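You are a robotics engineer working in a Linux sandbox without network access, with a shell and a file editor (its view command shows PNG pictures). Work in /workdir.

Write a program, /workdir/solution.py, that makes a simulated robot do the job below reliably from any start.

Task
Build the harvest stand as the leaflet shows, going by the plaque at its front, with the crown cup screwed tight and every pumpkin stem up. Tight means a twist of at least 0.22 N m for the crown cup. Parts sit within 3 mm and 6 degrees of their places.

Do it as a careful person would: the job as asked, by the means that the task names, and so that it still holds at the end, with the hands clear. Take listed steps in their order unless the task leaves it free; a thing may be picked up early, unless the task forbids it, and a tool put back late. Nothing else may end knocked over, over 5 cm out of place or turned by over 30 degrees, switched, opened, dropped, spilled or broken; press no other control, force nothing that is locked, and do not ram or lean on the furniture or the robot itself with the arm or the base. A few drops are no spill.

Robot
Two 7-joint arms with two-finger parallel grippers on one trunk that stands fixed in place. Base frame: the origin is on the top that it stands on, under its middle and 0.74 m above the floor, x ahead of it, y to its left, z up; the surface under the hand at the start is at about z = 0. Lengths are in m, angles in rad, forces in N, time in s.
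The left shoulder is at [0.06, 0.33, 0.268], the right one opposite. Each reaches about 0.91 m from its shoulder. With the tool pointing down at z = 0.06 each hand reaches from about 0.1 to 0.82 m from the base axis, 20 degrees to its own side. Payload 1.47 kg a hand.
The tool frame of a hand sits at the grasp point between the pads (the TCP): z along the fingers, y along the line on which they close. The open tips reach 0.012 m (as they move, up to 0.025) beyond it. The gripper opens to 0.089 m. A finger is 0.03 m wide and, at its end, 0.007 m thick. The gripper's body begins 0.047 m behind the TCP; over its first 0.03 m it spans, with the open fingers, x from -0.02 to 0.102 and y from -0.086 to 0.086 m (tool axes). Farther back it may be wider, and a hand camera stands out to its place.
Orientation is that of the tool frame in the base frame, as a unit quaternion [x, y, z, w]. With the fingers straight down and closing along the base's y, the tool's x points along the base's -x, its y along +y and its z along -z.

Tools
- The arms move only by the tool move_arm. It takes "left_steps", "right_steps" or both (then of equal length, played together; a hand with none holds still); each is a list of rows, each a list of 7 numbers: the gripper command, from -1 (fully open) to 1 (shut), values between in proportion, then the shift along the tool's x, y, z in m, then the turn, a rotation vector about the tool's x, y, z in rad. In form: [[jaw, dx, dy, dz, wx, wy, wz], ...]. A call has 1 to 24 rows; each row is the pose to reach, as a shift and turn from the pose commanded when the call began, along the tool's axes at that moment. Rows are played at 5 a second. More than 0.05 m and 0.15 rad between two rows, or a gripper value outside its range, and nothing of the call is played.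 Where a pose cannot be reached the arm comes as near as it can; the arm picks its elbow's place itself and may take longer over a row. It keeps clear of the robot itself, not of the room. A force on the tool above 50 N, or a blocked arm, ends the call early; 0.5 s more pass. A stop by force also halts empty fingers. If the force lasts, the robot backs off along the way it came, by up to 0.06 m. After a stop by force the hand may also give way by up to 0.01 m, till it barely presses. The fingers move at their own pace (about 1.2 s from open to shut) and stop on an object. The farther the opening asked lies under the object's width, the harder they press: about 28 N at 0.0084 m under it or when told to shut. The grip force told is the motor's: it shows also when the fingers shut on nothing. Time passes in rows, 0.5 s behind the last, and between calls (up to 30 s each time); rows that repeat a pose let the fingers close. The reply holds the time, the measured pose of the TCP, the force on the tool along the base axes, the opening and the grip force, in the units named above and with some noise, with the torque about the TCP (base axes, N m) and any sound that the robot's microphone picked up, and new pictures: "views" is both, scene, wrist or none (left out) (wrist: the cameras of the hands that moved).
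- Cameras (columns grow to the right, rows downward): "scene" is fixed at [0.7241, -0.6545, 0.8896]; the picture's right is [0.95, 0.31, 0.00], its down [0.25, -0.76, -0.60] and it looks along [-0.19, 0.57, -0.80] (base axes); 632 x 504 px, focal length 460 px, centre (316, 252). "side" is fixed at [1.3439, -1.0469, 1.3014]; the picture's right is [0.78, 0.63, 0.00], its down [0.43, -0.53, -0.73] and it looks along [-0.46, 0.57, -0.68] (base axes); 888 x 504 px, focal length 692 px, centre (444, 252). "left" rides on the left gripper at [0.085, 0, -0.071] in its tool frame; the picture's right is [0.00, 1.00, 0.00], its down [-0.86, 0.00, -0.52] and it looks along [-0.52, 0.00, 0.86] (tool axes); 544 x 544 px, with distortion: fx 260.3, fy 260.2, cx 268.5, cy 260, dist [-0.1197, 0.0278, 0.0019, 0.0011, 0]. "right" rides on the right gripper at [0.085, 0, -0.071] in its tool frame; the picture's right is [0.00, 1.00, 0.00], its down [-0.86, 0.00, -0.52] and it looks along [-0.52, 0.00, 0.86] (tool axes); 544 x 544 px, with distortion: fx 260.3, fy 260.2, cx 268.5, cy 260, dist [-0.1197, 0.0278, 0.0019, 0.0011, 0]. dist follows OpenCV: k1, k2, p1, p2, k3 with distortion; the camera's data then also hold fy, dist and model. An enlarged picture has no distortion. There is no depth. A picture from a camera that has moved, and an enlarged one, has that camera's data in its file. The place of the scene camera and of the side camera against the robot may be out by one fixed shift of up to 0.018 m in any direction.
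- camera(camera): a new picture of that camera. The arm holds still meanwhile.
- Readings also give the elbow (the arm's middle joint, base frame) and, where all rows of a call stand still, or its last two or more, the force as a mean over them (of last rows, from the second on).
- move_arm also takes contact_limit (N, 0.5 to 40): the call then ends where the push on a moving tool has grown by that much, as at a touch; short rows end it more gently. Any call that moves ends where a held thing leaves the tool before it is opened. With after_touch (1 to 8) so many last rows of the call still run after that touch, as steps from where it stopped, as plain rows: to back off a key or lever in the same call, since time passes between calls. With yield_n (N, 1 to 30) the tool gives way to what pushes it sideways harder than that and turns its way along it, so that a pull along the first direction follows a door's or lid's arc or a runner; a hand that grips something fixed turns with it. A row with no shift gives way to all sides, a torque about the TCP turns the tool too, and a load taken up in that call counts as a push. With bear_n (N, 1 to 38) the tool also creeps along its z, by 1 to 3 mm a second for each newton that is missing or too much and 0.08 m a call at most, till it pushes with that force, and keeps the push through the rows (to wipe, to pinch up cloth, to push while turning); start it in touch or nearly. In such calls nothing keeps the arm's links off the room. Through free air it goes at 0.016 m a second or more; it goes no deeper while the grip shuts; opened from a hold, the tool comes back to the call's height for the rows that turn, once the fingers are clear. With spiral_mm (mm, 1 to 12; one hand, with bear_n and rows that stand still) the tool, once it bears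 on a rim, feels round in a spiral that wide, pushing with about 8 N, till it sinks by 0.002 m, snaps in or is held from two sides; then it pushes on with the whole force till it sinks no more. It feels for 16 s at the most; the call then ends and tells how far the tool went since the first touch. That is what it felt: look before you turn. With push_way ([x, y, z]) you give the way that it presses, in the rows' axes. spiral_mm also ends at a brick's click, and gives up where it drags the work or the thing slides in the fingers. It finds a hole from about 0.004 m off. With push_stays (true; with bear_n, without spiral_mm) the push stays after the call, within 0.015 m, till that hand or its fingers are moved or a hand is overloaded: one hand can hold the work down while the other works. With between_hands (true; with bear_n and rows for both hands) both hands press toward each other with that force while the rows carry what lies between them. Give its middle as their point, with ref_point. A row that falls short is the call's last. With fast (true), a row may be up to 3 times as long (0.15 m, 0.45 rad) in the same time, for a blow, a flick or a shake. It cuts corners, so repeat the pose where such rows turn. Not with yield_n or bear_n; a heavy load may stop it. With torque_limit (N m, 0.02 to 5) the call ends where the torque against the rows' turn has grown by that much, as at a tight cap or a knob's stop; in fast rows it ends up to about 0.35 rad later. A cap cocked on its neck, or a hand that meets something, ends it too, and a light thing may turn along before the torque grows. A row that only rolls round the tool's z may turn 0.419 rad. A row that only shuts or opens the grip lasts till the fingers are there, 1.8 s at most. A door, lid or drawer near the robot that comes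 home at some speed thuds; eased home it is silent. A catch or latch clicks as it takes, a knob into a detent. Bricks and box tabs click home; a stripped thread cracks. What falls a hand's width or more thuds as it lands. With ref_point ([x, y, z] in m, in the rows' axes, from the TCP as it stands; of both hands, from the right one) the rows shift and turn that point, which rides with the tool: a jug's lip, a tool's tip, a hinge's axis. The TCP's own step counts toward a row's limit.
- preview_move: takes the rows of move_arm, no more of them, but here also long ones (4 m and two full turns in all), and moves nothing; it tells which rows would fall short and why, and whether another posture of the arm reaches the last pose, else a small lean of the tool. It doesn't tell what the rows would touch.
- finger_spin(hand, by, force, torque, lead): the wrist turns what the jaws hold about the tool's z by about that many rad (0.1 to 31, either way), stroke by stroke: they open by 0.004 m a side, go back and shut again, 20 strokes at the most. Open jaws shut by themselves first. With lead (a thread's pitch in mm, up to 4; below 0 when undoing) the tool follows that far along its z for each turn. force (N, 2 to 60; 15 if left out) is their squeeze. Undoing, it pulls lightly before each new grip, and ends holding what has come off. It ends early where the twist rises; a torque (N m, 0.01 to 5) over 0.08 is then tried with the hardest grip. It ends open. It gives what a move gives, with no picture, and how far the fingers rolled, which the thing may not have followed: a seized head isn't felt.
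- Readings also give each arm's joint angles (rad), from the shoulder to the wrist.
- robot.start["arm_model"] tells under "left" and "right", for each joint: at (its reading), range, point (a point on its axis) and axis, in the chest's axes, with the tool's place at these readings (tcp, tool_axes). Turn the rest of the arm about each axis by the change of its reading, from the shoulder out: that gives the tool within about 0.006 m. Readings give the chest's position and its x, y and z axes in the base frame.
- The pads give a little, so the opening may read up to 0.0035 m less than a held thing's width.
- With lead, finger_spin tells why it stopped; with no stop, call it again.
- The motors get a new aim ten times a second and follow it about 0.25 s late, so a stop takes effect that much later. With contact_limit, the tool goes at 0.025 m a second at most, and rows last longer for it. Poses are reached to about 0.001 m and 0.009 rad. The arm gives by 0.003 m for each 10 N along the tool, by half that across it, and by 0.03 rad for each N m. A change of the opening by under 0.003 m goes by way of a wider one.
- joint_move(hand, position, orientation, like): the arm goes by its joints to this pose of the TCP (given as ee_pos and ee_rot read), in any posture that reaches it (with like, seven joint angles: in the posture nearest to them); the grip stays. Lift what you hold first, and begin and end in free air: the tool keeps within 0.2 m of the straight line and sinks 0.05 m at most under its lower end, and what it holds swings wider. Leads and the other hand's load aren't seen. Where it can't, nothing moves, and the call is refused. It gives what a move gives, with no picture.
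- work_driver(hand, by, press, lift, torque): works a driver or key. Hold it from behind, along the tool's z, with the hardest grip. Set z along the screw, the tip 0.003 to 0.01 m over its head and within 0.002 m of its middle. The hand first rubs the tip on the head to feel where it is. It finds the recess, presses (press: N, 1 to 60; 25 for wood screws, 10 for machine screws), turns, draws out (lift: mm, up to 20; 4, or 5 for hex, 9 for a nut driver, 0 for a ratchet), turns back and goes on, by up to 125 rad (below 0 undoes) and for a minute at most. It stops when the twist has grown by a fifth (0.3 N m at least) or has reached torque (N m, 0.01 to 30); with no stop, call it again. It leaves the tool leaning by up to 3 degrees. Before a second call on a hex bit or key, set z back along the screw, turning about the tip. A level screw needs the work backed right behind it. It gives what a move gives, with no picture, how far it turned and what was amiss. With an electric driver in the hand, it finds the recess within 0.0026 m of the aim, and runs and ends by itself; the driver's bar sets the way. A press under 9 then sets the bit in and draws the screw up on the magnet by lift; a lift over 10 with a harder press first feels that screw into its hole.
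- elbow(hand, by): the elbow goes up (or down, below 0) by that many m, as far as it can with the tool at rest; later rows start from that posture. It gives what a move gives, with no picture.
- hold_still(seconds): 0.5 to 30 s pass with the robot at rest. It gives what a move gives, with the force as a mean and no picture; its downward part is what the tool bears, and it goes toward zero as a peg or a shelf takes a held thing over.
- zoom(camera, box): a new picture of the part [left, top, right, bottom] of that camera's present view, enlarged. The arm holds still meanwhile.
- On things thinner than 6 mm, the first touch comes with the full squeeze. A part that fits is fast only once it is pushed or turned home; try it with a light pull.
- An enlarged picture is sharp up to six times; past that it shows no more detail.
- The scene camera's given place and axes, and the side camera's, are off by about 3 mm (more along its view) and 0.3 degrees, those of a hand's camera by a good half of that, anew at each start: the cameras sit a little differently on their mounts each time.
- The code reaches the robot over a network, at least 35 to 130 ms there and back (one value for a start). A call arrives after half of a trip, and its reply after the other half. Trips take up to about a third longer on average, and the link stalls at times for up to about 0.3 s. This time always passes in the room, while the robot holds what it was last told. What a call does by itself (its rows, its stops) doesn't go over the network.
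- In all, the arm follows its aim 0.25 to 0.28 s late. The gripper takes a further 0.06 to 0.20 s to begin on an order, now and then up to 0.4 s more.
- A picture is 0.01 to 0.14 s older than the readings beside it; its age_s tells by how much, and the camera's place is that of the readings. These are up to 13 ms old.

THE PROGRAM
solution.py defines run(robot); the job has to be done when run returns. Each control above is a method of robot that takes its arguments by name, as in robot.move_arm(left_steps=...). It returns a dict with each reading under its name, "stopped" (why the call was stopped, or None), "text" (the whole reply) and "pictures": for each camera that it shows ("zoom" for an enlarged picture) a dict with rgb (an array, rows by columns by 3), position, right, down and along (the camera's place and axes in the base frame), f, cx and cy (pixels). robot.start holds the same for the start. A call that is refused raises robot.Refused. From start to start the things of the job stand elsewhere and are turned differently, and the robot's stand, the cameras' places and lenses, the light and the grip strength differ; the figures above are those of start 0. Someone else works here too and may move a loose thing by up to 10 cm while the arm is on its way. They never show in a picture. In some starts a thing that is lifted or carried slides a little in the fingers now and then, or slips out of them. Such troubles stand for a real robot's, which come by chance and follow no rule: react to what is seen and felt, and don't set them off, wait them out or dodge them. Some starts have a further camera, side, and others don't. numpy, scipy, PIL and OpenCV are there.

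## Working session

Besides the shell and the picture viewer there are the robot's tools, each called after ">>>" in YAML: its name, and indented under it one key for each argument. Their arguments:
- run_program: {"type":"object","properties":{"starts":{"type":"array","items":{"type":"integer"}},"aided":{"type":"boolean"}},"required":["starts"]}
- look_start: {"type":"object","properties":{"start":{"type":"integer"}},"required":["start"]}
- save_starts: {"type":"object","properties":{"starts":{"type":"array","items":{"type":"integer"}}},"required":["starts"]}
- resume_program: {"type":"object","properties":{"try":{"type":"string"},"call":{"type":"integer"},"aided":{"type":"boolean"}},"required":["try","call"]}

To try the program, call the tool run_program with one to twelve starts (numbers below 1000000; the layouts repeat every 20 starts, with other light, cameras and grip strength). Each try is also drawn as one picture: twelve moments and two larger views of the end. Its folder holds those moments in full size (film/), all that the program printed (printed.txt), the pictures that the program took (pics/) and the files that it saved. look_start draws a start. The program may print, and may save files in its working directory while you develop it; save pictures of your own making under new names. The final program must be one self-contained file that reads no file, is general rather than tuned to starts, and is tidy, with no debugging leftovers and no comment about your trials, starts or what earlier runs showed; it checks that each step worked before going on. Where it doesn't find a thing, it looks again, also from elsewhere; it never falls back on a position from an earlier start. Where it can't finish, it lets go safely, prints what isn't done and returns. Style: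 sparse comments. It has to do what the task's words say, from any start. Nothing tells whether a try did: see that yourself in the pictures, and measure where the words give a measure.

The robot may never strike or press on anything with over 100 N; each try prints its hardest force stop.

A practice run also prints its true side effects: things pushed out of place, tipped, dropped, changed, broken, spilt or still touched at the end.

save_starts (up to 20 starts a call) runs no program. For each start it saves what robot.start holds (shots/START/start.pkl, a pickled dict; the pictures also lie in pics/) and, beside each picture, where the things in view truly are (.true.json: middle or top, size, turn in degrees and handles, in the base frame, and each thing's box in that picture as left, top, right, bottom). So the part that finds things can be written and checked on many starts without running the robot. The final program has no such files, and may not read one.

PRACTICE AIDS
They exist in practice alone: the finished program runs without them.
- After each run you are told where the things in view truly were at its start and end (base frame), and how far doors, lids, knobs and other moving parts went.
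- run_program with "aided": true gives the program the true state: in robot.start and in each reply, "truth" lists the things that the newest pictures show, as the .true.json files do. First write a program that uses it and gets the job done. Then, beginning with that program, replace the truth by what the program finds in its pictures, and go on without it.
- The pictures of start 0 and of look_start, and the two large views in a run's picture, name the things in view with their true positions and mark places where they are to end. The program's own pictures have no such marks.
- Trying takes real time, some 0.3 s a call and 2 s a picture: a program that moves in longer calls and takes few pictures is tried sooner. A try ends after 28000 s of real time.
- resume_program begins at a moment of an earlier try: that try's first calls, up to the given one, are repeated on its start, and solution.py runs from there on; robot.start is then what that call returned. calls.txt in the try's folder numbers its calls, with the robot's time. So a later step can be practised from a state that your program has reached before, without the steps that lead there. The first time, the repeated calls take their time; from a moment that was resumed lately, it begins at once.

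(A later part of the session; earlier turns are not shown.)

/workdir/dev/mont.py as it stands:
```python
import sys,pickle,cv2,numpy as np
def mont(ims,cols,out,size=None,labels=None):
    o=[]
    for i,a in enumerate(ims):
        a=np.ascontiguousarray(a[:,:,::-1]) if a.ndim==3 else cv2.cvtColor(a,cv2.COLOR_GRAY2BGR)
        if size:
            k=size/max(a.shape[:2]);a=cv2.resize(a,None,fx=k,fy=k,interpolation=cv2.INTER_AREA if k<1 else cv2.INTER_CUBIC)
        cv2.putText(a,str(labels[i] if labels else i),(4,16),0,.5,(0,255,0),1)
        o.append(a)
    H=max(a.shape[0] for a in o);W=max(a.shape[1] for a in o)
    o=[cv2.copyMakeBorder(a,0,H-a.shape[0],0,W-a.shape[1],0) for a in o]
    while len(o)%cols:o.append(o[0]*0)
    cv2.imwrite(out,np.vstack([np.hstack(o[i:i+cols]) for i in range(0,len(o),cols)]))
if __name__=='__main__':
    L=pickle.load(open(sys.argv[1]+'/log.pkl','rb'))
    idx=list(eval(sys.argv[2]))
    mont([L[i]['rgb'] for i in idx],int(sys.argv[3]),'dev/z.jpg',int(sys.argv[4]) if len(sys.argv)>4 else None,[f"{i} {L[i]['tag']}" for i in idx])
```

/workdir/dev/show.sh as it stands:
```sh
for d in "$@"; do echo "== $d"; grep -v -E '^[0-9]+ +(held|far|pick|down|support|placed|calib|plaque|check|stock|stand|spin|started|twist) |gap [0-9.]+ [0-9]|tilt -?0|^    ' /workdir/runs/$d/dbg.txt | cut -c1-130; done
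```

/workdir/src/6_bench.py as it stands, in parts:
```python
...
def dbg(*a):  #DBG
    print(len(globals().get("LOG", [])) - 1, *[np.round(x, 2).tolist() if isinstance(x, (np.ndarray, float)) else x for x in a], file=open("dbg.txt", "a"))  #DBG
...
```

```bash
cd /workdir && sh dev/show.sh 025_start2 025_start3 025_start4; cat dev/load.py
```

```text
== 025_start2
81 missing []
299 DROP long spacer
302 TROUBLE the left hand is empty
315    glimpse long spacer [562.11, 121.33, 32.0] 0.56
326    examined long spacer [561.61, 122.33, 27.0] 87.55 0.78
326    righting cost 29.81
326 RIGHT long spacer left [561.61, 108.05, 59.48] [90.0, 6.21] -34.38 35.4
328    at [-0.21, 0.25, -0.18] [-0.6, -0.6, -0.3]
330    gap 36.1 [-0.3, 0.5, 0.8]
338    set down [387.73, -274.56, 8.0] [60.0, -34.38] [0.9, -0.25, 0.1] [0.3, 0.8, 0.1]
355    examined long spacer [377.24, -293.35, 34.49] 88.43 0.56
366    glimpse long spacer [377.79, -293.1, 26.0] 0.81
377    examined long spacer [378.29, -294.1, 25.0] 91.72 0.78
377    righting cost 0.42
377 RIGHT long spacer left [387.28, -278.16, 39.19] [60.6, -26.26] 63.03 37.22
387    at [0.12, 0.06, 0.01] [-0.4, 0.5, -0.2]
389    gap 36.1 [0.1, -0.6, 0.1]
399    set down [396.51, -369.56, 8.0] [260.0, 63.03] [0.69, 0.26, -0.15] [-0.6, 1.0, 2.9]
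417    examined long spacer [398.25, -367.76, 54.6] 0.0 0.88
471    spiral [-1.57, -0.07, -0.53] stopped in row 3 (left hand): it sank and bears again, or is held from two sides; the commande
555 DROP candle
558 TROUBLE the left hand is empty
572    glimpse candle [547.47, 120.89, 28.0] 0.73
583    examined candle [547.47, 122.39, 22.0] 90.0 0.86
583    righting cost 7.15
583 RIGHT candle left [538.09, 113.45, 34.91] [-136.09, -1.91] 63.03 39.98
586    at [-0.49, -0.25, 0.29] [-0.8, -0.5, 0.2]
588    gap 29.4 [0.1, 0.4, -0.2]
600    set down [404.24, 223.67, 8.0] [80.0, 63.03] [0.51, 0.37, 3.09] [0.4, 0.0, 1.3]
615    examined candle [403.75, 214.97, 31.72] 0.0 1.05
655 TROUBLE the orange pumpkin is not where it was
669    glimpse orange pumpkin [638.27, 121.39, 42.0] 0.26
689    examined orange pumpkin [644.26, 141.31, 17.85] 35.92 0.82
689    righting cost 0.02
689 RIGHT orange pumpkin left [649.1, 141.98, 36.04] [7.93, -1.91] 30.56 43.53
691    at [-0.7, -0.38, 1.26] [0.4, -0.8, 0.1]
693    gap 42.2 [1.0, 0.8, 1.1]
699 TROUBLE the left hand is empty
718    examined orange pumpkin [396.63, 213.45, 22.85] 0.0 0.74
804 DROP short spacer
807 TROUBLE the left hand is empty
832    examined short spacer [505.22, 104.15, 32.0] 0.0 0.91
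859    spiral [-2.12, 0.62, -1.71] stopped in row 3 (left hand): it sank and bears again, or is held from two sides; the commanded
873 DROP crown cup
876 TROUBLE the left hand is empty
901    examined crown cup [485.25, 79.48, 17.5] 47.51 0.63
901    righting cost 7.23
901 RIGHT crown cup left [486.36, 77.81, 37.46] [-56.36, 30.56] 63.03 54.18
905    at [-0.16, 0.49, -0.26] [-0.6, -0.5, 0.2]
907    gap 53.6 [-1.4, 0.4, 0.5]
910 TROUBLE the left hand found no way: it found no way there; nothing moved
918    set down [589.59, 360.21, 8.0] [120.0, 30.4] [-0.28, 0.27, -2.12] [-0.5, 0.1, -0.1]
931    examined crown cup [590.66, 360.01, 27.8] 50.31 0.48
941    glimpse crown cup [531.7, -120.94, 185.5] 0.17
941    glimpse crown cup [536.7, 3.56, 164.0] 0.13
941    glimpse crown cup [527.7, -14.44, 185.5] 0.12
951    glimpse crown cup [590.19, 359.44, 25.0] 0.58
958    examined crown cup [590.19, 360.44, 25.0] 47.45 0.49
958    righting cost 0.02
958 RIGHT crown cup left [585.93, 367.8, 44.43] [120.0, -1.91] 46.79 54.2
960    at [-1.33, 0.1, 0.17] [-0.5, -0.6, -0.2]
962    gap 53.7 [-0.4, 0.2, 0.2]
974    set down [396.51, -369.56, 8.0] [260.0, 46.79] [0.37, -1.03, -1.17] [-0.8, 0.1, 0.1]
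992    examined crown cup [396.91, -368.11, 20.14] 8.52 0.88
== 025_start3
65 missing []
95 TROUBLE the thumb pot is not where it was
111    examined thumb pot [585.19, -294.27, 30.5] 0.0 0.94
144 DROP thumb pot
147 TROUBLE the right hand is empty
163    examined thumb pot [603.76, -444.29, 30.5] 0.0 0.92
195 TROUBLE the right hand is empty
211    examined thyme plug [504.03, -255.0, 19.4] 0.0 0.53
285 DROP white pumpkin
288 TROUBLE the right hand is empty
297    glimpse white pumpkin [498.91, -183.93, 24.0] 0.6
304    examined white pumpkin [498.91, -183.43, 25.0] 72.85 0.59
304    righting cost 9.8
304 RIGHT white pumpkin right [498.74, -184.56, 40.97] [81.25, 22.44] 63.03 52.0
306    at [1.96, -0.44, 1.43] [0.0, 0.0, -1.1]
308    gap 52.1 [0.4, 0.6, 0.1]
315    set down [598.64, -344.23, 8.0] [20.0, 63.03] [0.05, -0.22, 0.58] [0.1, -1.0, 1.1]
327    examined white pumpkin [581.79, -352.3, 28.25] 0.0 0.51
382 DROP white pumpkin
385 TROUBLE the right hand is empty
401    examined white pumpkin [422.89, -408.46, 26.9] 2.45 0.58
451    spiral [0.77, 0.7, 88.29] None
524 TROUBLE the left hand is empty
540    examined candle cup [525.86, 211.75, 18.5] 2.86 0.83
596 DROP candle
599 TROUBLE the left hand is empty
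608    glimpse candle [516.15, 289.99, 22.0] 0.84
615    examined candle [516.15, 289.49, 23.0] 90.0 0.84
615    righting cost 0.94
615 RIGHT candle left [514.32, 271.27, 39.65] [-95.73, -26.26] 63.03 30.0
620    at [0.18, 0.33, 0.55] [0.1, 0.0, 1.0]
622    gap 29.9 [0.1, -0.4, 1.2]
632    set down [411.67, 227.81, 8.0] [80.0, 63.03] [0.11, 1.32, -0.01] [0.6, -0.1, 0.9]
647    examined candle [412.21, 229.18, 31.67] 0.0 1.04
701 DROP orange pumpkin
704 TROUBLE the left hand is empty
729    examined orange pumpkin [579.17, 125.48, 22.85] 2.86 0.75
== 025_start4
65 missing []
78 DROP thumb pot
81 TROUBLE the right hand is empty
90    glimpse thumb pot [515.03, -60.27, 44.0] 0.58
97    examined thumb pot [515.03, -60.77, 45.5] 81.42 0.63
97    righting cost 10.3
97 RIGHT thumb pot right [521.22, -63.57, 57.34] [-19.61, -34.38] -34.38 51.83
103    at [0.88, 0.17, 0.46] [-0.5, 0.1, -0.6]
105    gap 44.4 [-1.0, -0.1, 0.9]
108 TROUBLE the right hand found no way: it found no way there; nothing moved
111 TROUBLE the right hand found no way: it found no way there; nothing moved
114 TROUBLE the right hand found no way: it found no way there; nothing moved
117 TROUBLE the right hand found no way: it found no way there; nothing moved
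122    set down [575.78, -239.29, 8.0] [300.0, -34.38] [-0.06, 0.17, -1.96] [0.0, 0.9, -0.2]
132    examined thumb pot [572.78, -240.19, 29.35] 81.44 0.96
138    righting cost 3.27
138 RIGHT thumb pot right [560.74, -249.05, 48.75] [-143.66, -10.03] 63.03 52.0
142    at [-0.54, 0.45, -0.15] [-0.8, 0.7, -0.2]
144    gap 51.2 [0.4, -0.4, 0.4]
151    set down [575.78, -239.29, 8.0] [260.0, 63.03] [-0.47, 0.64, -1.0] [-0.5, 0.8, 1.5]
162    examined thumb pot [576.91, -235.72, 30.85] 0.0 0.95
296 DROP thyme plug
299 TROUBLE the right hand is empty
308    glimpse thyme plug [560.0, -211.81, 32.0] 0.48
315    examined thyme plug [559.5, -212.31, 33.0] 104.17 0.49
315    righting cost 2.28
315 RIGHT thyme plug right [564.39, -193.56, 46.2] [75.37, -34.38] 63.03 41.18
318    at [-1.09, 1.46, 1.3] [0.6, -1.1, 0.7]
320    gap 40.6 [0.2, 0.5, 0.4]
331    set down [582.64, -429.12, 8.0] [240.0, 63.03] [2.42, 0.52, 15.97] [-0.4, -0.5, -0.6]
341    examined thyme plug [583.73, -424.51, 30.62] 0.0 0.6
372 DROP white pumpkin
375 TROUBLE the right hand is empty
384    glimpse white pumpkin [400.0, -157.91, 23.0] 0.54
391    examined white pumpkin [399.5, -157.41, 24.5] 84.28 0.54
391    righting cost 8.66
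391 RIGHT white pumpkin right [402.02, -154.33, 36.85] [50.75, -1.91] 63.03 52.0
393    at [0.88, 0.53, -0.55] [0.2, 0.3, -0.5]
395    gap 50.7 [0.0, 0.4, 0.7]
405    set down [582.64, -429.12, 8.0] [260.0, 63.03] [0.07, 0.68, 0.36] [-0.2, 0.4, 0.9]
415    examined white pumpkin [584.2, -416.42, 26.67] 0.0 0.59
448 DROP white pumpkin
451 TROUBLE the right hand is empty
460    glimpse thyme plug [405.76, -44.96, 78.0] 0.23
460    glimpse thyme plug [490.76, -233.46, 30.0] 0.17
460    glimpse thyme plug [523.76, 130.04, 38.5] 0.14
467    examined white pumpkin [554.6, -224.88, 26.4] 0.0 0.59
476    glimpse thyme plug [528.14, 21.92, 79.0] 0.2
476    glimpse thyme plug [409.64, -42.08, 92.0] 0.17
476    glimpse thyme plug [493.14, -233.08, 26.5] 0.17
485    glimpse thyme plug [413.25, -53.78, 92.0] 0.27
485    glimpse thyme plug [532.25, 129.22, 40.0] 0.16
485    glimpse thyme plug [494.75, -229.28, 27.5] 0.13
497    glimpse thyme plug [509.28, 29.53, 93.0] 0.19
497    glimpse thyme plug [478.28, -233.47, 27.5] 0.16
497    glimpse thyme plug [505.28, 113.53, 25.0] 0.16
509    glimpse thyme plug [498.77, -334.24, 25.5] 0.29
509    glimpse thyme plug [494.27, -248.74, 26.0] 0.27
509    glimpse thyme plug [501.77, -424.74, 26.0] 0.26
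509 GIVEUP a thyme plug is nowhere to be seen
Traceback (most recent call last):
  File "solution.py", line 1780, in run
  File "solution.py", line 1750, in run
  File "solution.py", line 1705, in run
  File "solution.py", line 1686, in build
  File "solution.py", line 1735, in work2
  File "solution.py", line 1671, in work_through
  File "solution.py", line 1648, in advance
  File "solution.py", line 1315, in find
ValueError: min() iterable argument is empty
import glob,pickle,json,sys,os,time
sys.path.insert(0,'/workdir/dev')
from mont import mont
for _f in sorted(glob.glob('/workdir/src/[0-9]*.py')): exec(compile(open(_f).read(),_f,'exec'))
def start(i): return pickle.load(open(f'/workdir/shots/{i}/start.pkl','rb'))
def truth(i):
    d={}
    for f in glob.glob(f'/workdir/shots/{i%20}/pics/*.true.json'):
        for t in json.load(open(f))['things']: d[(t['name'],tuple(t['centre']))]=t
    return list(d.values())
def runlog(d): return pickle.load(open(d+'/log.pkl','rb'))
def draw(im,view,kind,T,col=(0,0,255),k=1,r=4):
    p,n,b=outline(view,kind,T)
    for u in view.project(apply(T,p)): cv2.circle(im,tuple(np.round(((u+.5)*k-.5)*8).astype(int)),r,col,-1,cv2.LINE_AA,3)
    return im
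def replies(d):
    L=runlog(d);files=sorted(glob.glob(d+'/pics/*.png'),key=lambda f:int(os.path.basename(f).split('_')[0]))
    nums=sorted({int(os.path.basename(f).split('_')[0]) for f in files});k=0
    for n,a,r in L:
        if isinstance(r,dict) and r['pictures']:
            for c,p in r['pictures'].items(): p['file']=f'{d}/pics/{nums[k]:03d}_{c}.png' if k<len(nums) else None
            k+=1
    return L
def fill(r):
    r=dict(r);r['pictures']={c:dict(p,rgb=np.ascontiguousarray(cv2.imread(p['file'])[:,:,::-1])) for c,p in r['pictures'].items()};return r
class Run:
    def __init__(s,d):
        d=glob.glob(f'/workdir/runs/{d}')[0];s.L=replies(d);s.state=pickle.load(open(d+'/state.pkl','rb'));st=fill(s.L[0][2]);s.rd=dict(st)
        s.arms={h:Arm(type('R',(),{'start':st}),s.rd,h) for h in('left','right')}
        for h,a in s.arms.items():a.mount,a.cast=s.state['arms'][h]
    def view(s,i):
        for n,a,r in s.L[:i]:
            if isinstance(r,dict):s.rd.update(r)
        n,a,r=s.L[i];return View(list(fill(r)['pictures'].values())[0],s.arms.get(a['camera']))
    def pics(s,a,b): return [i for i in range(a,min(b+1,len(s.L))) if s.L[i][0] in('zoom','camera')]
    def show(s,idx,cols=4,size=400): mont([u8(s.view(i)) for i in idx],cols,'/workdir/dev/z.jpg',size,idx)
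NAMES={'thumb pot':POT,'thyme plug':PLUG,'baby pumpkin':WHITE,'long spacer':LONG,'short spacer':SHORT,'round deck':DECK,'candle cup':CUP,'beeswax candle':CANDLE,'stand base':BASE}
def parts(i):
    o=[(NAMES[t['name']],upright(*t['centre'][:2],t['foot_top_z'][0],np.radians(t['yaw']-90))) for t in truth(i)]
    D=[T for k,T in o if k is DECK][0]
    for k,x,y in((CANDLE,.505,.35),(ORANGE,.6,.135),(ORANGE,.6,.209),(ORANGE,.6,.282),(CROWN,.593,.363)): o.append((k,D@upright(x-.407,y-.225,0)))
    return o
def sview(s,c): return Arm(type('R',(),{'start':s}),s,c).lens if c in('left','right') else View(s['pictures'][c])
def unkeep(d):
    v=View.__new__(View);v.__dict__.update(d);v.rgb=v.rgb.astype(np.float32);return v
KINDS={k.name:k for k in [BASE,*KIT]}
def u8(v): return np.ascontiguousarray(v.rgb.astype(np.uint8))
np.set_printoptions(precision=2,suppress=True,linewidth=200)
def records(pat,**w):
    for d in sorted(glob.glob('/workdir/runs/'+pat)):
        if not os.path.exists(d+'/rec.pkl'):continue
        R=Run(os.path.basename(d))
        for e in pickle.load(open(d+'/rec.pkl','rb')):
            if all(e[k] in (v if isinstance(v,tuple) else (v,)) for k,v in w.items()):
                e['view']=R.view(e['i']);e['view'].hiders=e['hiders'];e['run']=os.path.basename(d);e['R']=R
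                c=[t for t in e['truth'] or [] if t['name'] in NAMES and NAMES[t['name']].name==e['kind']]
                e['true']=min(c,key=lambda t:norm(np.array(t['centre'])-e['T'][:3,3])) if c else None
                yield e
def drops(pat='022_*'):
    for d in sorted(glob.glob('/workdir/runs/'+pat)):
        R=Run(os.path.basename(d))
        for e in pickle.load(open(d+'/drops.pkl','rb')):
            i=e['idx'][0];j=max(k for k in range(i) if R.L[k][0]=='zoom' and k<i-1)
            tool=R.view(j).tool[:3,3];tr=R.L[j][2].get('truth') or []
            same=lambda L:[t for t in L if t['name'] in NAMES and NAMES[t['name']].name==e['kind']]
            after={tuple(t['centre']):t for k in e['idx'] for t in same(R.L[k][2].get('truth') or [])}
            old={tuple(t['centre']) for k in range(j+1) if isinstance(R.L[k][2],dict) for t in same(R.L[k][2].get('truth') or [])}
            new=[t for c,t in after.items() if all(norm(np.array(c)-o)>.0015 for o in old)]
            e['true']=min(new,key=lambda t:norm((t['centre']-e['c'])[:2])) if new else None
            e['R']=R;e['run']=os.path.basename(d);yield e
def nearest_yaw(kind, T, former): return yaw_of(former) + wrap(yaw_of(T) - yaw_of(former), 2 * PI / 3 if kind is BASE else PI / 2)
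```

```bash
cd /workdir && awk '$1>=340 && $1<=470' runs/025_start4/dbg.txt | cut -c1-150; ls runs/025_start4; cat runs/025_start4/printed.txt | head -40
```

```text
341    examined thyme plug [583.73, -424.51, 30.62] 0.0 0.6
341 thyme plug right tilt 0.0 [-10.0, -19.15]
343   far 0.86
345   pick [583.72, -424.76, 8.72] 0.89
347    gap 40.9 27.9 [0.6, 2.37, 0.12] [-0.1, -0.2, 0.4]
349    held [0.01, 0.04, 0.0] [-0.0, -0.0, 0.0] 0.7 40.9
353    support [0.32, -1.09] 0.0 0.99 164
354    held [-1.66, 0.16, -2.0] [0.0, 0.93, 0.0] 0.84 40.9
356    held [0.03, -0.01, 0.0] [0.0, 0.0, -0.0] 0.83 40.9
358    down [-0.24, 0.25, 5.0] [0.8, 1.1, -1.0]
361    placed 0.84
361    check thyme plug [1.16, 1.0] 0.0
361 white pumpkin right tilt -0.26 [20.0, 0.85]
364   far 0.83
366   pick [386.01, -246.55, 8.0] 0.83
368    gap 51.9 27.6 [-0.92, 0.7, 0.45] [-0.2, -0.6, -0.1]
370    held [-0.83, 0.13, -0.0] [-0.0, -0.0, 0.0] 0.81 51.9
372 DROP white pumpkin
375 TROUBLE the right hand is empty
384    stand [0.0, 0.0, 0.0] 0.0 0.55
384    stand [0.0, 0.0, 0.0] 0.0 0.49
384    stock thyme plug [526.33, 27.24, 29.0] [0.44, 0.19] 3 0.58
384    stock thyme plug [398.76, -44.72, 29.0] [-0.17, 0.04] 3 0.49
384    stock thyme plug [528.02, -117.88, 29.0] [0.3, 0.13] 3 0.54
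384    glimpse white pumpkin [400.0, -157.91, 23.0] 0.54
391    examined white pumpkin [399.5, -157.41, 24.5] 84.28 0.54
391    check thumb pot [0.36, 1.25] 0.0
391    check thumb pot [-0.03, 1.33] 0.0
391    check thumb pot [0.46, 0.37] 0.0
391    check thyme plug [2.07, -1.84] 0.0
391    check thyme plug [1.29, 1.62] 0.0
391    check thyme plug [1.46, 1.13] 0.0
391    righting cost 8.66
391 RIGHT white pumpkin right [402.02, -154.33, 36.85] [50.75, -1.91] 63.03 52.0
393    at [0.88, 0.53, -0.55] [0.2, 0.3, -0.5]
395    gap 50.7 [0.0, 0.4, 0.7]
405    set down [582.64, -429.12, 8.0] [260.0, 63.03] [0.07, 0.68, 0.36] [-0.2, 0.4, 0.9]
415    examined white pumpkin [584.2, -416.42, 26.67] 0.0 0.59
415 white pumpkin right tilt -0.26 [30.0, 0.85]
417   far 0.83
419   pick [389.61, -341.39, 8.0] 0.85
421    gap 50.4 27.9 [-0.03, 0.58, 0.21] [-0.8, -0.4, 0.9]
423    held [-0.91, -0.33, -0.0] [-0.0, 0.0, 0.0] 0.73 50.4
428    support [-0.24, -0.38] 0.11 0.78 101
429    held [0.65, 0.18, 0.0] [-0.0, -0.0, -0.0] 0.78 50.4
431    held [0.27, -0.25, -0.0] [-0.0, 0.0, -0.0] 0.81 50.4
432    down [1.16, -1.02, -0.21] [0.6, 0.9, 0.5]
436    placed 0.84
436    check white pumpkin [-0.49, -0.17] 0.0
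436 white pumpkin right tilt 0.0 [-10.0, 50.96]
440   far 0.9
442   pick [584.34, -417.09, 8.27] 0.85
444    gap 50.9 27.5 [-0.32, -1.05, -0.23] [-0.2, -0.3, 0.9]
446    held [-0.95, -0.57, -0.0] [-0.0, 0.0, -0.0] 0.78 50.9
448 DROP white pumpkin
451 TROUBLE the right hand is empty
460    stand [0.0, 0.0, 0.0] 0.0 0.49
460    stand [0.0, 0.4, 0.0] -0.29 0.45
460    stock thyme plug [526.18, 27.17, 29.0] [-0.14, 0.22] 3 0.64
460    stock thyme plug [398.83, -44.69, 29.0] [0.3, -0.08] 3 0.44
460    stock thyme plug [527.93, -117.97, 29.0] [0.37, 0.2] 3 0.51
460    stock thumb pot [397.22, -46.65, 24.0] [-0.02, -0.42] 3 0.77
460    stock white pumpkin [566.81, -44.98, 24.0] [0.05, 0.74] 3 0.74
460    glimpse thyme plug [405.76, -44.96, 78.0] 0.23
460    glimpse thyme plug [490.76, -233.46, 30.0] 0.17
460    glimpse thyme plug [523.76, 130.04, 38.5] 0.14
467    examined white pumpkin [554.6, -224.88, 26.4] 0.0 0.59
467    check thumb pot [0.36, 1.25] 0.0
467    check thumb pot [-0.05, 0.91] -0.0
467    check thumb pot [0.47, 0.37] -0.0
467    check thyme plug [1.92, -1.63] 0.0
467    check thyme plug [1.84, 1.32] -0.0
467    check white pumpkin [-0.45, 0.57] -0.0
calls.txt
dbg.txt
film
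film.png
log.pkl
notes.pkl
pics
printed.txt
solution.py
state.pkl
GIVEUP a thyme plug is nowhere to be seen
ValueError('min() iterable argument is empty')
real 909 cpu 223
```

```bash
cd /workdir && python3 - <<'E'
import glob,re,collections,numpy as np
d=collections.defaultdict(list)
for f in glob.glob('runs/02[3-5]*/dbg.txt'):
    for l in open(f):
        m=re.match(r'(\d+) +stock ([a-z ]+) \[(.*?)\] \[(.*?)\] (\d) ([\d.]+)',l)
        if m:
            z=float(m[3].split(',')[2]); d[m[2],z>15].append((float(m[6]),f[5:-8],m[1]))
for k,v in sorted(d.items()):
    v.sort();print(k,len(v),np.percentile([x[0] for x in v],[0,10,50,100]),v[:4])
E
sh dev/show.sh 025_start6 025_start7 | cut -c1-110
```

```text
('candle', False) 9 [0.7   0.748 0.78  0.82 ] [(0.7, '025_start6', '134'), (0.76, '025_start7', '738'), (0.78, '025_start3', '533'), (0.78, '025_start3', '533')]
('candle', True) 41 [0.61 0.73 0.77 0.91] [(0.61, '025_start3', '718'), (0.65, '024_start5', '704'), (0.66, '025_start17', '1175'), (0.71, '024_start5', '853')]
('candle cup', False) 12 [0.59  0.621 0.68  0.75 ] [(0.59, '025_start6', '134'), (0.62, '025_start6', '104'), (0.63, '024_start5', '225'), (0.63, '025_start6', '134')]
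('candle cup', True) 1 [0.72 0.72 0.72 0.72] [(0.72, '025_start2', '572')]
('orange pumpkin', False) 26 [0.71 0.74 0.78 0.85] [(0.71, '025_start7', '765'), (0.73, '025_start7', '669'), (0.74, '025_start3', '533'), (0.74, '025_start7', '765')]
('orange pumpkin', True) 35 [0.72  0.784 0.83  0.91 ] [(0.72, '025_start17', '1175'), (0.77, '025_start3', '718'), (0.78, '025_start17', '1237'), (0.78, '025_start2', '890')]
('short spacer', False) 4 [0.39  0.453 0.735 0.93 ] [(0.39, '024_start3', '453'), (0.6, '025_start7', '771'), (0.87, '025_start7', '738'), (0.93, '025_start2', '711')]
('thumb pot', False) 3 [0.81  0.818 0.85  0.9  ] [(0.81, '025_start3', '104'), (0.85, '024_start2', '104'), (0.9, '024_start4', '81')]
('thumb pot', True) 69 [0.35 0.8  0.88 0.98] [(0.35, '025_start7', '635'), (0.77, '025_start4', '460'), (0.77, '025_start4', '485'), (0.78, '025_start4', '497')]
('thyme plug', False) 29 [0.62  0.628 0.67  0.75 ] [(0.62, '024_start3', '133'), (0.62, '025_start3', '156'), (0.62, '025_start6', '173'), (0.63, '024_start4', '81')]
('thyme plug', True) 66 [0.    0.465 0.58  0.74 ] [(0.0, '025_start7', '635'), (0.39, '025_start6', '395'), (0.4, '025_start4', '476'), (0.4, '025_start7', '721')]
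('white pumpkin', False) 11 [0.67 0.67 0.76 0.83] [(0.67, '025_start7', '738'), (0.67, '025_start7', '765'), (0.68, '025_start17', '226'), (0.75, '025_start17', '226')]
('white pumpkin', True) 45 [0.    0.714 0.77  0.85 ] [(0.0, '025_start7', '635'), (0.65, '025_start7', '635'), (0.68, '025_start7', '811'), (0.68, '025_start7', '852')]
== 025_start6
67 missing []
81 DROP thumb pot
84 TROUBLE the right hand is empty
93    glimpse thumb pot [462.84, -119.07, 30.0] 0.4
93    glimpse thumb pot [467.84, 27.93, 30.0] 0.38
93    glimpse thumb pot [596.84, -42.57, 30.0] 0.34
104    glimpse thumb pot [468.84, 27.67, 30.0] 0.44
104    glimpse thumb pot [582.84, -87.33, 30.0] 0.43
104    glimpse thumb pot [462.34, -116.83, 30.0] 0.37
117    glimpse thumb pot [588.26, -13.09, 30.0] 0.36
117    glimpse thumb pot [463.26, -121.59, 30.0] 0.35
117    glimpse thumb pot [594.26, -52.59, 32.0] 0.34
124    glimpse thumb pot [461.44, -124.24, 31.0] 0.43
124    glimpse thumb pot [263.44, 90.26, 51.5] 0.36
124    glimpse thumb pot [275.44, -178.74, 26.0] 0.36
134    glimpse thumb pot [481.91, 44.22, 42.0] 0.45
134    glimpse thumb pot [529.91, 43.22, 40.0] 0.34
134    glimpse thumb pot [471.41, 244.72, 26.5] 0.32
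134 GIVEUP a thumb pot is nowhere to be seen
147 DROP thumb pot
150 TROUBLE the right hand is empty
159    glimpse thumb pot [462.94, -118.47, 30.0] 0.41
159    glimpse thumb pot [467.94, 27.53, 42.0] 0.36
159    glimpse thumb pot [595.94, -42.47, 30.0] 0.36
166    glimpse thumb pot [461.68, -120.71, 30.0] 0.42
166    glimpse thumb pot [595.68, -377.21, 40.0] 0.4
166    glimpse thumb pot [595.18, -51.71, 32.0] 0.37
180    examined thumb pot [595.56, -387.41, 30.5] 0.0 0.94
211 TROUBLE the thumb pot is not where it was
227    examined thumb pot [559.71, -422.22, 30.0] 0.0 0.94
257 DROP thyme plug
260 TROUBLE the right hand is empty
269    glimpse thyme plug [479.29, -206.42, 15.5] 0.56
276    examined thyme plug [478.79, -205.42, 16.5] 76.32 0.54
276    righting cost 10.11
276 RIGHT thyme plug right [463.62, -190.36, 41.5] [-44.81, 46.79] -34.38 41.16
282    at [0.28, -1.44, 0.7] [0.5, -0.4, 0.0]
284    gap 40.5 [0.9, 1.0, 1.3]
291    set down [593.04, -386.94, 8.0] [60.0, -34.38] [0.33, 0.49, -0.96] [0.4, -0.1, 0.4]
302    examined thyme plug [594.91, -387.98, 30.01] 0.0 0.52
383 DROP white pumpkin
386 TROUBLE the right hand is empty
395    glimpse thyme plug [426.22, -41.22, 78.0] 0.25
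395    glimpse thyme plug [613.22, 126.28, 33.0] 0.13
395    glimpse thyme plug [524.22, 138.78, 49.0] 0.12
395    glimpse white pumpkin [467.22, 27.78, 52.5] 0.19
395    glimpse white pumpkin [469.72, -115.72, 30.0] 0.17
395    glimpse white pumpkin [550.22, 18.78, 30.0] 0.13
402    glimpse thyme plug [511.51, -282.62, 24.0] 0.27
402    glimpse thyme plug [508.01, -373.12, 25.5] 0.24
402    glimpse thyme plug [427.01, -48.62, 78.0] 0.17
409    examined white pumpkin [446.19, -348.55, 27.4] 5.31 0.58
420    glimpse thyme plug [502.06, -376.14, 26.0] 0.25
420    glimpse thyme plug [482.56, -460.14, 50.0] 0.14
420    glimpse thyme plug [511.06, -286.14, 25.0] 0.13
429    glimpse thyme plug [517.87, -286.59, 25.0] 0.31
436    examined thyme plug [511.37, -287.09, 21.0] 173.97 0.27
436    glimpse thyme plug [512.37, -377.09, 26.0] 0.29
436    glimpse thyme plug [514.87, -461.59, 62.0] 0.18
443    glimpse thyme plug [245.82, 91.66, 41.0] 0.19
443    glimpse thyme plug [261.32, -22.84, 27.0] 0.18
443    glimpse thyme plug [529.82, -88.84, 133.5] 0.14
443 GIVEUP a thyme plug is nowhere to be seen
480 DROP white pumpkin
483 TROUBLE the right hand is empty
499    examined white pumpkin [422.52, -389.95, 26.4] 2.86 0.56
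507 TROUBLE the right hand is empty
524    examined white pumpkin [422.41, -389.69, 26.4] 2.86 0.59
694 TROUBLE the left hand is empty
710    examined candle cup [526.02, 231.14, 19.0] 2.86 1.04
817 DROP orange pumpkin
820 TROUBLE the left hand is empty
834    glimpse orange pumpkin [543.38, -42.45, 174.5] 0.07
845    glimpse orange pumpkin [610.73, 264.92, 25.0] 0.48
851    examined orange pumpkin [610.23, 263.42, 27.0] 115.42 0.68
851    righting cost 8.92
851 RIGHT orange pumpkin left [608.7, 270.33, 35.71] [102.47, -1.91] 63.03 43.53
853    at [0.0, 1.37, 1.29] [-0.4, -0.9, 0.5]
855    gap 44.4 [1.0, 0.4, 0.9]
863    set down [601.17, 153.78, 8.0] [0.0, 63.03] [1.36, -0.72, -0.98] [0.4, -0.4, 0.4]
875    examined orange pumpkin [599.53, 162.61, 21.65] 120.59 0.04
889    examined orange pumpkin [581.02, 158.89, 22.35] 3.76 0.79
961    spiral [2.65, 0.03, 9.41] stopped in row 3 (left hand): it sank and bears again, or is held from two si
== 025_start7
65 missing []
101 DROP thumb pot
104 TROUBLE the right hand is empty
113    glimpse thumb pot [490.2, 25.84, 81.0] 0.44
113    glimpse thumb pot [420.2, -119.16, 30.0] 0.43
113    glimpse thumb pot [408.7, 25.84, 30.0] 0.4
120    glimpse thumb pot [573.1, -238.14, 30.0] 0.92
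127    examined thumb pot [573.1, -238.64, 29.0] 79.18 0.95
127    righting cost 1.73
127 RIGHT thumb pot right [580.51, -223.89, 42.84] [63.33, -18.14] 63.03 51.94
129    at [0.19, -0.01, 0.06] [-0.2, 0.7, -0.2]
131    gap 50.1 [-0.3, -0.4, 0.6]
141    set down [585.7, -254.43, 8.0] [260.0, 63.03] [0.29, 0.11, 0.06] [-1.1, 0.2, 0.6]
152    examined thumb pot [586.42, -253.71, 30.65] 0.0 0.93
205 DROP thyme plug
208 TROUBLE the right hand is empty
224    examined thyme plug [496.68, -176.64, 23.4] 27.94 0.57
224    righting cost 0.09
224 RIGHT thyme plug right [496.53, -172.64, 47.11] [-87.92, -10.03] -34.38 41.16
228    at [0.67, -0.16, 0.29] [0.1, -0.8, -0.7]
230    gap 40.0 [-0.8, -0.1, -0.7]
238    set down [590.45, -349.33, 8.0] [60.0, -34.38] [0.31, 0.0, -0.86] [0.3, 0.3, 1.0]
249    examined thyme plug [593.14, -346.35, 29.28] 0.0 0.47
280 DROP thyme plug
283 TROUBLE the right hand is empty
292    glimpse thyme plug [351.31, -150.31, 16.0] 0.54
303    examined thyme plug [351.81, -149.81, 15.5] 78.56 0.59
303    righting cost 14.01
303 RIGHT thyme plug right [351.34, -149.15, 33.69] [64.58, -1.91] -1.91 49.69
306    at [-1.04, -0.55, 20.31] [0.3, -0.4, -0.1]
306 TROUBLE the right hand met something
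316    glimpse thyme plug [349.81, -153.31, 15.0] 0.54
327    examined thyme plug [350.31, -152.81, 15.5] 78.56 0.57
327    righting cost 13.04
327 RIGHT thyme plug right [336.12, -146.07, 43.61] [-25.42, 14.32] -34.38 41.2
331    at [-1.22, -1.03, -0.51] [-0.3, 1.4, -0.4]
333    gap 40.2 [0.8, -0.7, -0.2]
339    set down [590.45, -349.33, 8.0] [260.0, -34.38] [-0.35, -0.44, -1.61] [-0.4, 0.2, 2.6]
348    examined thyme plug [603.48, -335.37, 23.56] 81.41 0.55
348    righting cost 0.18
348 RIGHT thyme plug right [607.59, -319.3, 38.04] [75.64, -18.14] 63.03 41.2
350    at [-0.09, 0.7, 0.26] [-0.1, -0.1, 0.3]
352    gap 40.8 [0.1, 0.2, 0.4]
362    set down [595.21, -444.29, 8.0] [260.0, 63.03] [-0.16, -0.97, 0.26] [-0.3, 0.0, 1.3]
372    examined thyme plug [596.05, -445.37, 25.26] 2.86 0.51
404 DROP thyme plug
407 TROUBLE the right hand is empty
416    glimpse thyme plug [597.09, -359.89, 23.0] 0.58
423    examined thyme plug [596.59, -360.39, 24.0] 81.87 0.54
423    righting cost 0.17
423 RIGHT thyme plug right [600.1, -344.16, 38.04] [77.79, -18.14] 63.03 41.2
425    at [0.5, -0.34, 0.56] [0.6, -0.1, 0.3]
427    gap 40.0 [0.2, -0.2, 0.3]
438    set down [595.21, -444.29, 8.0] [260.0, 63.03] [0.31, 1.28, 0.01] [-0.5, 0.4, 0.8]
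448    examined thyme plug [595.99, -442.02, 30.09] 0.0 0.59
524 DROP white pumpkin
527 TROUBLE the right hand is empty
543    examined white pumpkin [404.02, -438.64, 26.4] 4.05 0.56
618 DROP round deck
621 TROUBLE the left hand is empty
635    glimpse thumb pot [382.86, -98.02, 30.0] 0.37
635    glimpse thumb pot [560.86, -3.02, 46.0] 0.34
635    glimpse thumb pot [275.86, -121.52, 36.0] 0.32
635    glimpse thyme plug [523.36, 132.48, 38.0] 0.19
635    glimpse thyme plug [447.86, 11.48, 53.0] 0.18
635    glimpse thyme plug [423.36, -80.52, 109.5] 0.11
635    glimpse white pumpkin [486.36, 17.98, 66.0] 0.1
635    glimpse white pumpkin [561.86, -10.02, 41.5] 0.09
635    glimpse white pumpkin [537.86, -21.02, 45.0] 0.08
644    glimpse thumb pot [562.1, -2.62, 42.5] 0.32
644    glimpse thumb pot [707.1, 92.38, 23.0] 0.29
644    glimpse thumb pot [489.6, 75.88, 31.5] 0.28
644    glimpse thyme plug [529.1, 133.88, 38.0] 0.17
644    glimpse thyme plug [483.1, -139.62, 126.0] 0.12
644    glimpse thyme plug [494.6, -72.12, 108.0] 0.11
644    glimpse white pumpkin [506.1, 77.88, 38.5] 0.11
644    glimpse white pumpkin [545.6, -12.62, 48.5] 0.1
644    glimpse white pumpkin [486.6, 23.38, 57.0] 0.08
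653    glimpse thumb pot [703.06, 110.23, 22.0] 0.34
653    glimpse thumb pot [466.06, 12.23, 55.5] 0.34
653    glimpse thumb pot [557.06, -8.77, 61.0] 0.34
653    glimpse thyme plug [496.56, -79.27, 122.5] 0.16
653    glimpse thyme plug [529.06, 132.73, 38.0] 0.14
653    glimpse thyme plug [452.56, -114.27, 66.0] 0.08
653    glimpse white pumpkin [476.06, 16.73, 64.0] 0.13
653    glimpse white pumpkin [510.06, 79.73, 34.5] 0.1
653    glimpse white pumpkin [548.06, -11.77, 48.5] 0.1
660    glimpse thumb pot [547.17, -89.05, 57.0] 0.33
660    glimpse thumb pot [450.17, -140.05, 35.0] 0.32
660    glimpse thumb pot [446.67, -140.55, 65.0] 0.29
660    glimpse thyme plug [505.17, -259.55, 27.5] 0.29
660    glimpse thyme plug [509.17, -349.05, 25.5] 0.25
660    glimpse thyme plug [513.17, -439.55, 26.0] 0.24
660    glimpse white pumpkin [448.17, -140.05, 90.5] 0.1
660    glimpse white pumpkin [443.17, -137.55, 55.5] 0.09
660    glimpse white pumpkin [552.67, -108.55, 30.0] 0.07
676    examined round deck [514.69, 28.74, 21.62] 11.09 0.17
676    glimpse thumb pot [431.96, 49.51, 32.0] 0.46
676    glimpse thumb pot [505.96, 68.51, 30.5] 0.44
676    glimpse thumb pot [529.96, 78.01, 31.0] 0.39
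676    glimpse thyme plug [524.96, 213.51, 38.0] 0.21
676    glimpse thyme plug [527.96, 144.51, 38.0] 0.19
676    glimpse thyme plug [595.46, 353.01, 46.0] 0.15
676    glimpse white pumpkin [507.46, 78.51, 40.0] 0.22
676    glimpse white pumpkin [563.96, 48.51, 27.0] 0.1
676    glimpse white pumpkin [435.46, 52.01, 80.0] 0.09
676 GIVEUP a thumb pot is nowhere to be seen
696 TROUBLE the stand base is not where it was
702    set down [407.68, 224.94, 8.0] [0.0, -7.55] [0.26, 0.15, -0.12] [-1.2, 0.2, -0.3]
711    examined white pumpkin [407.46, 225.13, 27.3] 2.86 0.56
728    examined thyme plug [425.99, 0.24, 35.9] 36.41 0.11
728    glimpse thyme plug [446.36, 1.08, 43.0] 0.19
728    glimpse thyme plug [547.86, -7.92, 64.5] 0.1
728    glimpse thyme plug [441.86, 11.08, 68.0] 0.1
738    glimpse thyme plug [521.46, 144.16, 38.0] 0.24
738    glimpse thyme plug [520.96, 217.16, 38.0] 0.21
738    glimpse thyme plug [242.46, 119.66, 38.5] 0.19
752    glimpse thyme plug [438.12, 35.56, 30.0] 0.18
752    glimpse thyme plug [242.62, 122.06, 38.0] 0.16
752    glimpse thyme plug [426.62, 27.56, 85.0] 0.14
765    glimpse thyme plug [434.96, 226.11, 28.0] 0.22
765    glimpse thyme plug [529.96, 144.11, 40.0] 0.22
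765    glimpse thyme plug [591.96, 349.11, 58.0] 0.21
771    glimpse thyme plug [442.02, 376.33, 21.0] 0.08
771    glimpse thyme plug [385.02, 599.83, 41.0] 0.08
771    glimpse thyme plug [422.52, 389.83, 36.0] 0.06
771 GIVEUP a thyme plug is nowhere to be seen
787 TROUBLE the stand base is not where it was
793    set down [407.68, 224.94, 8.0] [0.0, -0.14] [-0.13, -0.09, 1.18] [-0.9, -0.7, 0.4]
801    examined white pumpkin [406.63, 224.75, 26.61] 2.45 0.55
828 TROUBLE the stand base is not where it was
834    set down [407.68, 224.94, 8.0] [0.0, 0.03] [-0.25, 0.37, 0.71] [-0.5, 0.2, 1.3]
842    examined white pumpkin [406.42, 225.77, 28.11] 0.0 0.57
869 TROUBLE the stand base is not where it was
875    set down [407.68, 224.94, 8.0] [0.0, 0.08] [-0.41, 0.47, 1.7] [-0.2, -0.8, -0.2]
883    examined white pumpkin [405.74, 224.93, 27.12] 2.45 0.58
910 TROUBLE the stand base is not where it was
916    set down [407.68, 224.94, 8.0] [0.0, -0.33] [0.31, -0.79, 0.65] [-0.4, -1.3, 0.0]
924    examined white pumpkin [407.55, 224.56, 27.11] 2.45 0.58
951 TROUBLE the stand base is not where it was
957    set down [407.68, 224.94, 8.0] [0.0, 0.11] [-0.01, 0.4, 0.69] [-0.9, -0.1, 1.1]
965    examined white pumpkin [407.23, 225.28, 26.61] 4.05 0.56
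992 TROUBLE the stand base is not where it was
992 GIVEUP the white pumpkin could not be set in its place
997    set down [407.68, 224.94, 8.0] [0.0, -0.37] [0.11, 0.7, 0.95] [0.0, 0.7, 0.0]
1005    examined white pumpkin [406.23, 226.17, 26.93] 2.86 0.57
Traceback (most recent call last):
  File "solution.py", line 1780, in run
  File "solution.py", line 1750, in run
  File "solution.py", line 1705, in run
  File "solution.py", line 1687, in build
  File "solution.py", line 1735, in work2
  File "solution.py", line 1671, in work_through
  File "solution.py", line 1648, in advance
  File "solution.py", line 1315, in find
ValueError: min() iterable argument is empty
```

```bash
cd /workdir && grep -E 'calib|stand \[|support' runs/025_start2/dbg.txt | cut -c1-100 | awk 'NR<8 || /stand/' | head -30; grep -E 'spin|twist|started' runs/025_start{2,3,6,17}/dbg.txt | cut -c1-220
```

```text
17 calib left 0.97 [0.07, 0.07, 0.07] [485.72, -39.99, 0.0] 121.29 [-2.55, 1.88, 3.06] [2.43, -1.71,
32 calib left 0.96 [0.8, 0.55, 0.6] [533.57, -65.42, 0.0] 2.77 [-0.32, 2.19, -0.48] [-0.19, -1.47, -
65 calib right 0.96 [0.81, 0.58, 0.6] [532.89, -65.65, 0.0] 2.56 [-0.45, -1.66, 1.98] [0.89, -0.63, 
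98    support [-0.12, -0.16] 0.05 0.93 308
123    support [-0.07, -0.02] -0.03 0.86 593
146    support [0.03, 0.54] -0.09 0.94 198
168    support [-0.43, -0.6] -0.0 0.89 162
315    stand [0.0, 0.0, 0.0] 0.0 0.44
315    stand [-0.4, 0.4, 0.0] -0.29 0.44
445    stand [0.0, 0.0, 0.0] 0.0 0.42
445    stand [-0.8, 0.0, 0.0] -0.57 0.43
572    stand [0.0, 0.0, 0.0] 0.0 0.3
572    stand [-1.2, 0.0, 0.0] 0.0 0.29
669    stand [0.0, 0.0, 0.0] 0.0 0.33
669    stand [0.0, 0.0, 0.0] -0.29 0.31
821    stand [0.0, 0.0, 0.0] 0.0 0.35
821    stand [-0.8, 0.0, 0.0] 0.0 0.35
890    stand [-3.0, 0.0, 0.0] 0.0 0.34
890    stand [1.2, 0.4, 0.0] 0.0 0.36
941    stand [0.0, 0.0, 0.0] 0.0 0.36
941    stand [-0.4, 0.0, 0.0] 0.0 0.36
1063    stand [0.0, 0.0, 0.0] 0.0 0.31
1063    stand [-0.4, 0.0, 0.0] 0.29 0.29
runs/025_start2/dbg.txt:1011    started [0.17, 0.22, 6.75] None
runs/025_start2/dbg.txt:1014    spin None 14.99 [-0.13, -0.69, 4.75]
runs/025_start2/dbg.txt:1016    spin None 14.99 [-0.25, -1.14, 0.85]
runs/025_start2/dbg.txt:1018    spin the twist at the wrist rose to the torque asked for 6.86 [-0.93, -0.18, 0.25]
runs/025_start2/dbg.txt:1021    twist [0.0, 0.0, 0.38, 0.35] 16.4
runs/025_start3/dbg.txt:795    started [-0.76, -0.2, 7.61] None
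runs/025_start3/dbg.txt:798    spin None 14.99 [-0.62, 0.22, 3.6]
runs/025_start3/dbg.txt:800    spin None 14.99 [-0.48, 0.34, -0.8]
runs/025_start3/dbg.txt:802    spin the twist at the wrist rose to the torque asked for 6.88 [-0.21, -0.56, -2.9]
runs/025_start3/dbg.txt:805    twist [0.0, 0.0, 0.39, 0.37] 13.2
runs/025_start6/dbg.txt:962    started [0.42, -2.46, 9.22] None
runs/025_start6/dbg.txt:965    spin None 14.99 [-2.9, -1.1, 6.0]
runs/025_start6/dbg.txt:967    spin None 14.99 [-3.19, -0.98, 3.19]
runs/025_start6/dbg.txt:969    spin the twist at the wrist rose to the torque asked for 10.18 [-1.55, 3.55, 1.93]
runs/025_start6/dbg.txt:972    twist [0.0, 0.0, 0.38, 0.41] 13.9
runs/025_start17/dbg.txt:1370    started [-0.97, 0.73, 5.27] None
runs/025_start17/dbg.txt:1373    spin None 14.99 [-0.4, 0.3, 5.58]
runs/025_start17/dbg.txt:1375    spin None 14.99 [-0.69, -0.32, 0.57]
runs/025_start17/dbg.txt:1377    spin the twist at the wrist rose to the torque asked for 6.68 [-0.44, 0.32, -0.63]
runs/025_start17/dbg.txt:1380    twist [0.0, 0.0, 0.34, 0.34] 11.4
```

```bash
cd /workdir && sh dev/show.sh 025_start17 | grep -v glimpse | cut -c1-110 | head -90
```

```text
== 025_start17
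61 missing []
98 DROP thumb pot
101 TROUBLE the right hand is empty
117    examined thumb pot [552.91, -148.48, 31.5] 180.0 0.9
117    righting cost 12.14
117 RIGHT thumb pot right [553.3, -148.58, 33.33] [-15.0, -1.91] 63.03 52.0
119    at [0.5, 0.48, -0.13] [0.5, 0.5, -0.5]
121    gap 50.0 [0.2, -0.4, -0.2]
128    set down [652.26, -108.64, 8.0] [300.0, 63.03] [-0.84, -0.43, 0.82] [0.3, -0.1, 0.5]
141    examined thumb pot [639.42, -97.06, 28.23] 79.18 0.93
141    righting cost 3.11
141 RIGHT thumb pot right [645.33, -108.83, 42.67] [-63.33, -1.91] 63.03 51.94
144    at [-0.03, 0.23, 0.23] [0.7, 0.1, -0.2]
146    gap 49.5 [-0.5, -0.8, -0.5]
153    set down [652.26, -108.64, 8.0] [300.0, 63.03] [0.27, 0.38, 0.26] [-0.8, 0.9, -0.6]
166    examined thumb pot [647.99, -101.78, 30.39] 0.0 0.94
217 TROUBLE the thyme plug is not where it was
233    examined thyme plug [608.75, -188.99, 34.0] 107.11 0.44
233    righting cost 6.8
233 RIGHT thyme plug right [622.26, -197.85, 41.58] [-33.27, -18.14] 63.03 41.19
237    at [0.74, 1.25, 5.12] [-0.3, -0.3, 0.1]
239    gap 40.9 [-0.6, -0.1, -0.8]
246    set down [724.12, -170.96, 8.0] [300.0, 63.03] [0.82, 0.08, 0.19] [0.4, 0.3, 0.9]
260    examined thyme plug [742.45, -183.83, 34.76] 148.26 0.16
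282    examined thyme plug [751.7, -183.44, 22.5] 76.15 0.49
282    righting cost 8.6
282 RIGHT thyme plug right [758.37, -192.59, 37.54] [-53.89, 6.21] 63.03 41.19
285    at [-1.07, 1.09, 0.06] [0.8, -0.2, 0.4]
287    gap 41.1 [0.0, -0.2, 0.7]
293    set down [724.12, -170.96, 8.0] [300.0, 63.03] [-0.09, -1.01, -0.04] [-0.5, 0.3, 1.0]
307    examined thyme plug [729.57, -190.48, 19.62] 73.3 0.33
329    examined thyme plug [728.41, -192.72, 24.5] 81.65 0.55
329    righting cost 11.62
329 RIGHT thyme plug right [730.9, -197.47, 38.94] [-62.34, 38.67] 63.03 41.17
335    at [1.1, 0.77, -0.04] [-0.3, 0.5, 0.0]
337    gap 41.2 [0.0, 0.4, 1.2]
342    set down [724.12, -170.96, 8.0] [300.0, 63.03] [0.63, -0.63, -1.65] [0.9, -0.6, 2.6]
356    examined thyme plug [721.26, -174.54, 24.51] 82.19 0.51
356    righting cost 8.73
356 RIGHT thyme plug right [725.34, -181.76, 38.54] [-60.58, 22.44] 63.03 41.13
361    at [-0.14, 0.06, 0.26] [-0.1, -0.2, 0.1]
363    gap 40.2 [0.8, -0.4, 0.5]
369    set down [724.12, -170.96, 8.0] [300.0, 63.03] [0.05, 0.5, -0.37] [-0.3, 0.3, 1.6]
383    examined thyme plug [722.28, -188.96, 22.97] 79.02 0.54
383    righting cost 10.37
383 RIGHT thyme plug right [727.04, -199.38, 41.79] [-81.16, 6.21] 63.03 44.75
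386    at [0.66, 0.58, -0.19] [-0.3, -0.2, 0.1]
388    gap 41.6 [0.6, 0.4, 0.4]
394    set down [724.12, -170.96, 8.0] [300.0, 63.03] [1.05, -0.04, -0.46] [-0.1, -0.5, -0.2]
408    examined thyme plug [743.81, -171.67, 26.26] 87.14 0.43
408    righting cost 6.21
408 RIGHT thyme plug right [753.51, -174.15, 38.53] [-14.33, 14.32] 63.03 41.2
411    at [0.59, 0.05, 0.67] [0.5, -0.7, -0.3]
413    gap 41.2 [-0.9, 0.4, -0.9]
419    set down [724.12, -170.96, 8.0] [300.0, 63.03] [0.92, -1.16, -0.24] [-0.8, 0.3, 0.5]
433    examined thyme plug [725.09, -190.64, 32.3] 87.14 0.21
455    examined thyme plug [723.66, -195.85, 23.5] 81.84 0.55
455    righting cost 10.92
455 RIGHT thyme plug right [726.08, -202.17, 39.03] [-69.11, 30.56] 63.03 41.2
461    at [0.32, 0.07, 0.27] [0.3, 0.3, -0.6]
463    gap 39.9 [0.0, 0.0, -0.2]
469    set down [724.12, -170.96, 8.0] [300.0, 63.03] [0.09, 0.6, -1.38] [-0.3, 0.4, -0.3]
483    examined thyme plug [736.79, -174.3, 23.12] 82.57 0.52
483    righting cost 9.07
483 RIGHT thyme plug right [740.7, -179.85, 39.03] [-54.82, 30.56] 63.03 41.14
488    at [0.9, 0.65, 0.17] [0.1, -0.2, 0.1]
490    gap 39.8 [-0.2, -0.6, -0.7]
496    set down [724.12, -170.96, 8.0] [300.0, 63.03] [1.33, 0.9, -1.77] [1.0, -0.3, 1.3]
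510    examined thyme plug [737.09, -176.05, 23.63] 76.86 0.48
510    righting cost 8.17
510 RIGHT thyme plug right [740.91, -181.38, 39.03] [-54.38, 30.56] 63.03 41.14
515    at [1.29, -0.72, -0.73] [-0.1, -1.1, 0.8]
517    gap 40.7 [-0.2, -0.3, 0.2]
523    set down [724.12, -170.96, 8.0] [300.0, 63.03] [-0.22, 0.1, -1.27] [-1.5, -0.8, 1.4]
537    examined thyme plug [735.34, -175.35, 24.28] 81.48 0.48
537    righting cost 8.97
537 RIGHT thyme plug right [739.06, -180.99, 39.03] [-56.55, 30.56] 63.03 41.19
542    at [0.44, -0.21, -0.13] [-0.1, 0.2, -0.2]
544    gap 40.6 [-0.2, 0.5, -0.4]
550    set down [724.12, -170.96, 8.0] [300.0, 63.03] [1.06, -0.55, -1.25] [-1.7, -0.4, 2.6]
564    examined thyme plug [724.74, -184.53, 23.83] 79.02 0.52
564    righting cost 9.97
564 RIGHT thyme plug right [728.05, -192.01, 38.53] [-66.16, 22.44] 63.03 41.19
569    at [-0.85, -0.49, -0.83] [-0.9, -0.3, 0.2]
571    gap 39.9 [0.1, -0.8, 0.0]
577    set down [724.12, -170.96, 8.0] [300.0, 63.03] [-0.25, -0.18, -0.78] [0.7, 0.1, 1.0]
591    examined thyme plug [729.81, -183.67, 23.77] 78.79 0.5
591    righting cost 10.32
591 RIGHT thyme plug right [732.89, -189.57, 39.03] [-62.45, 30.56] 63.03 41.17
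```

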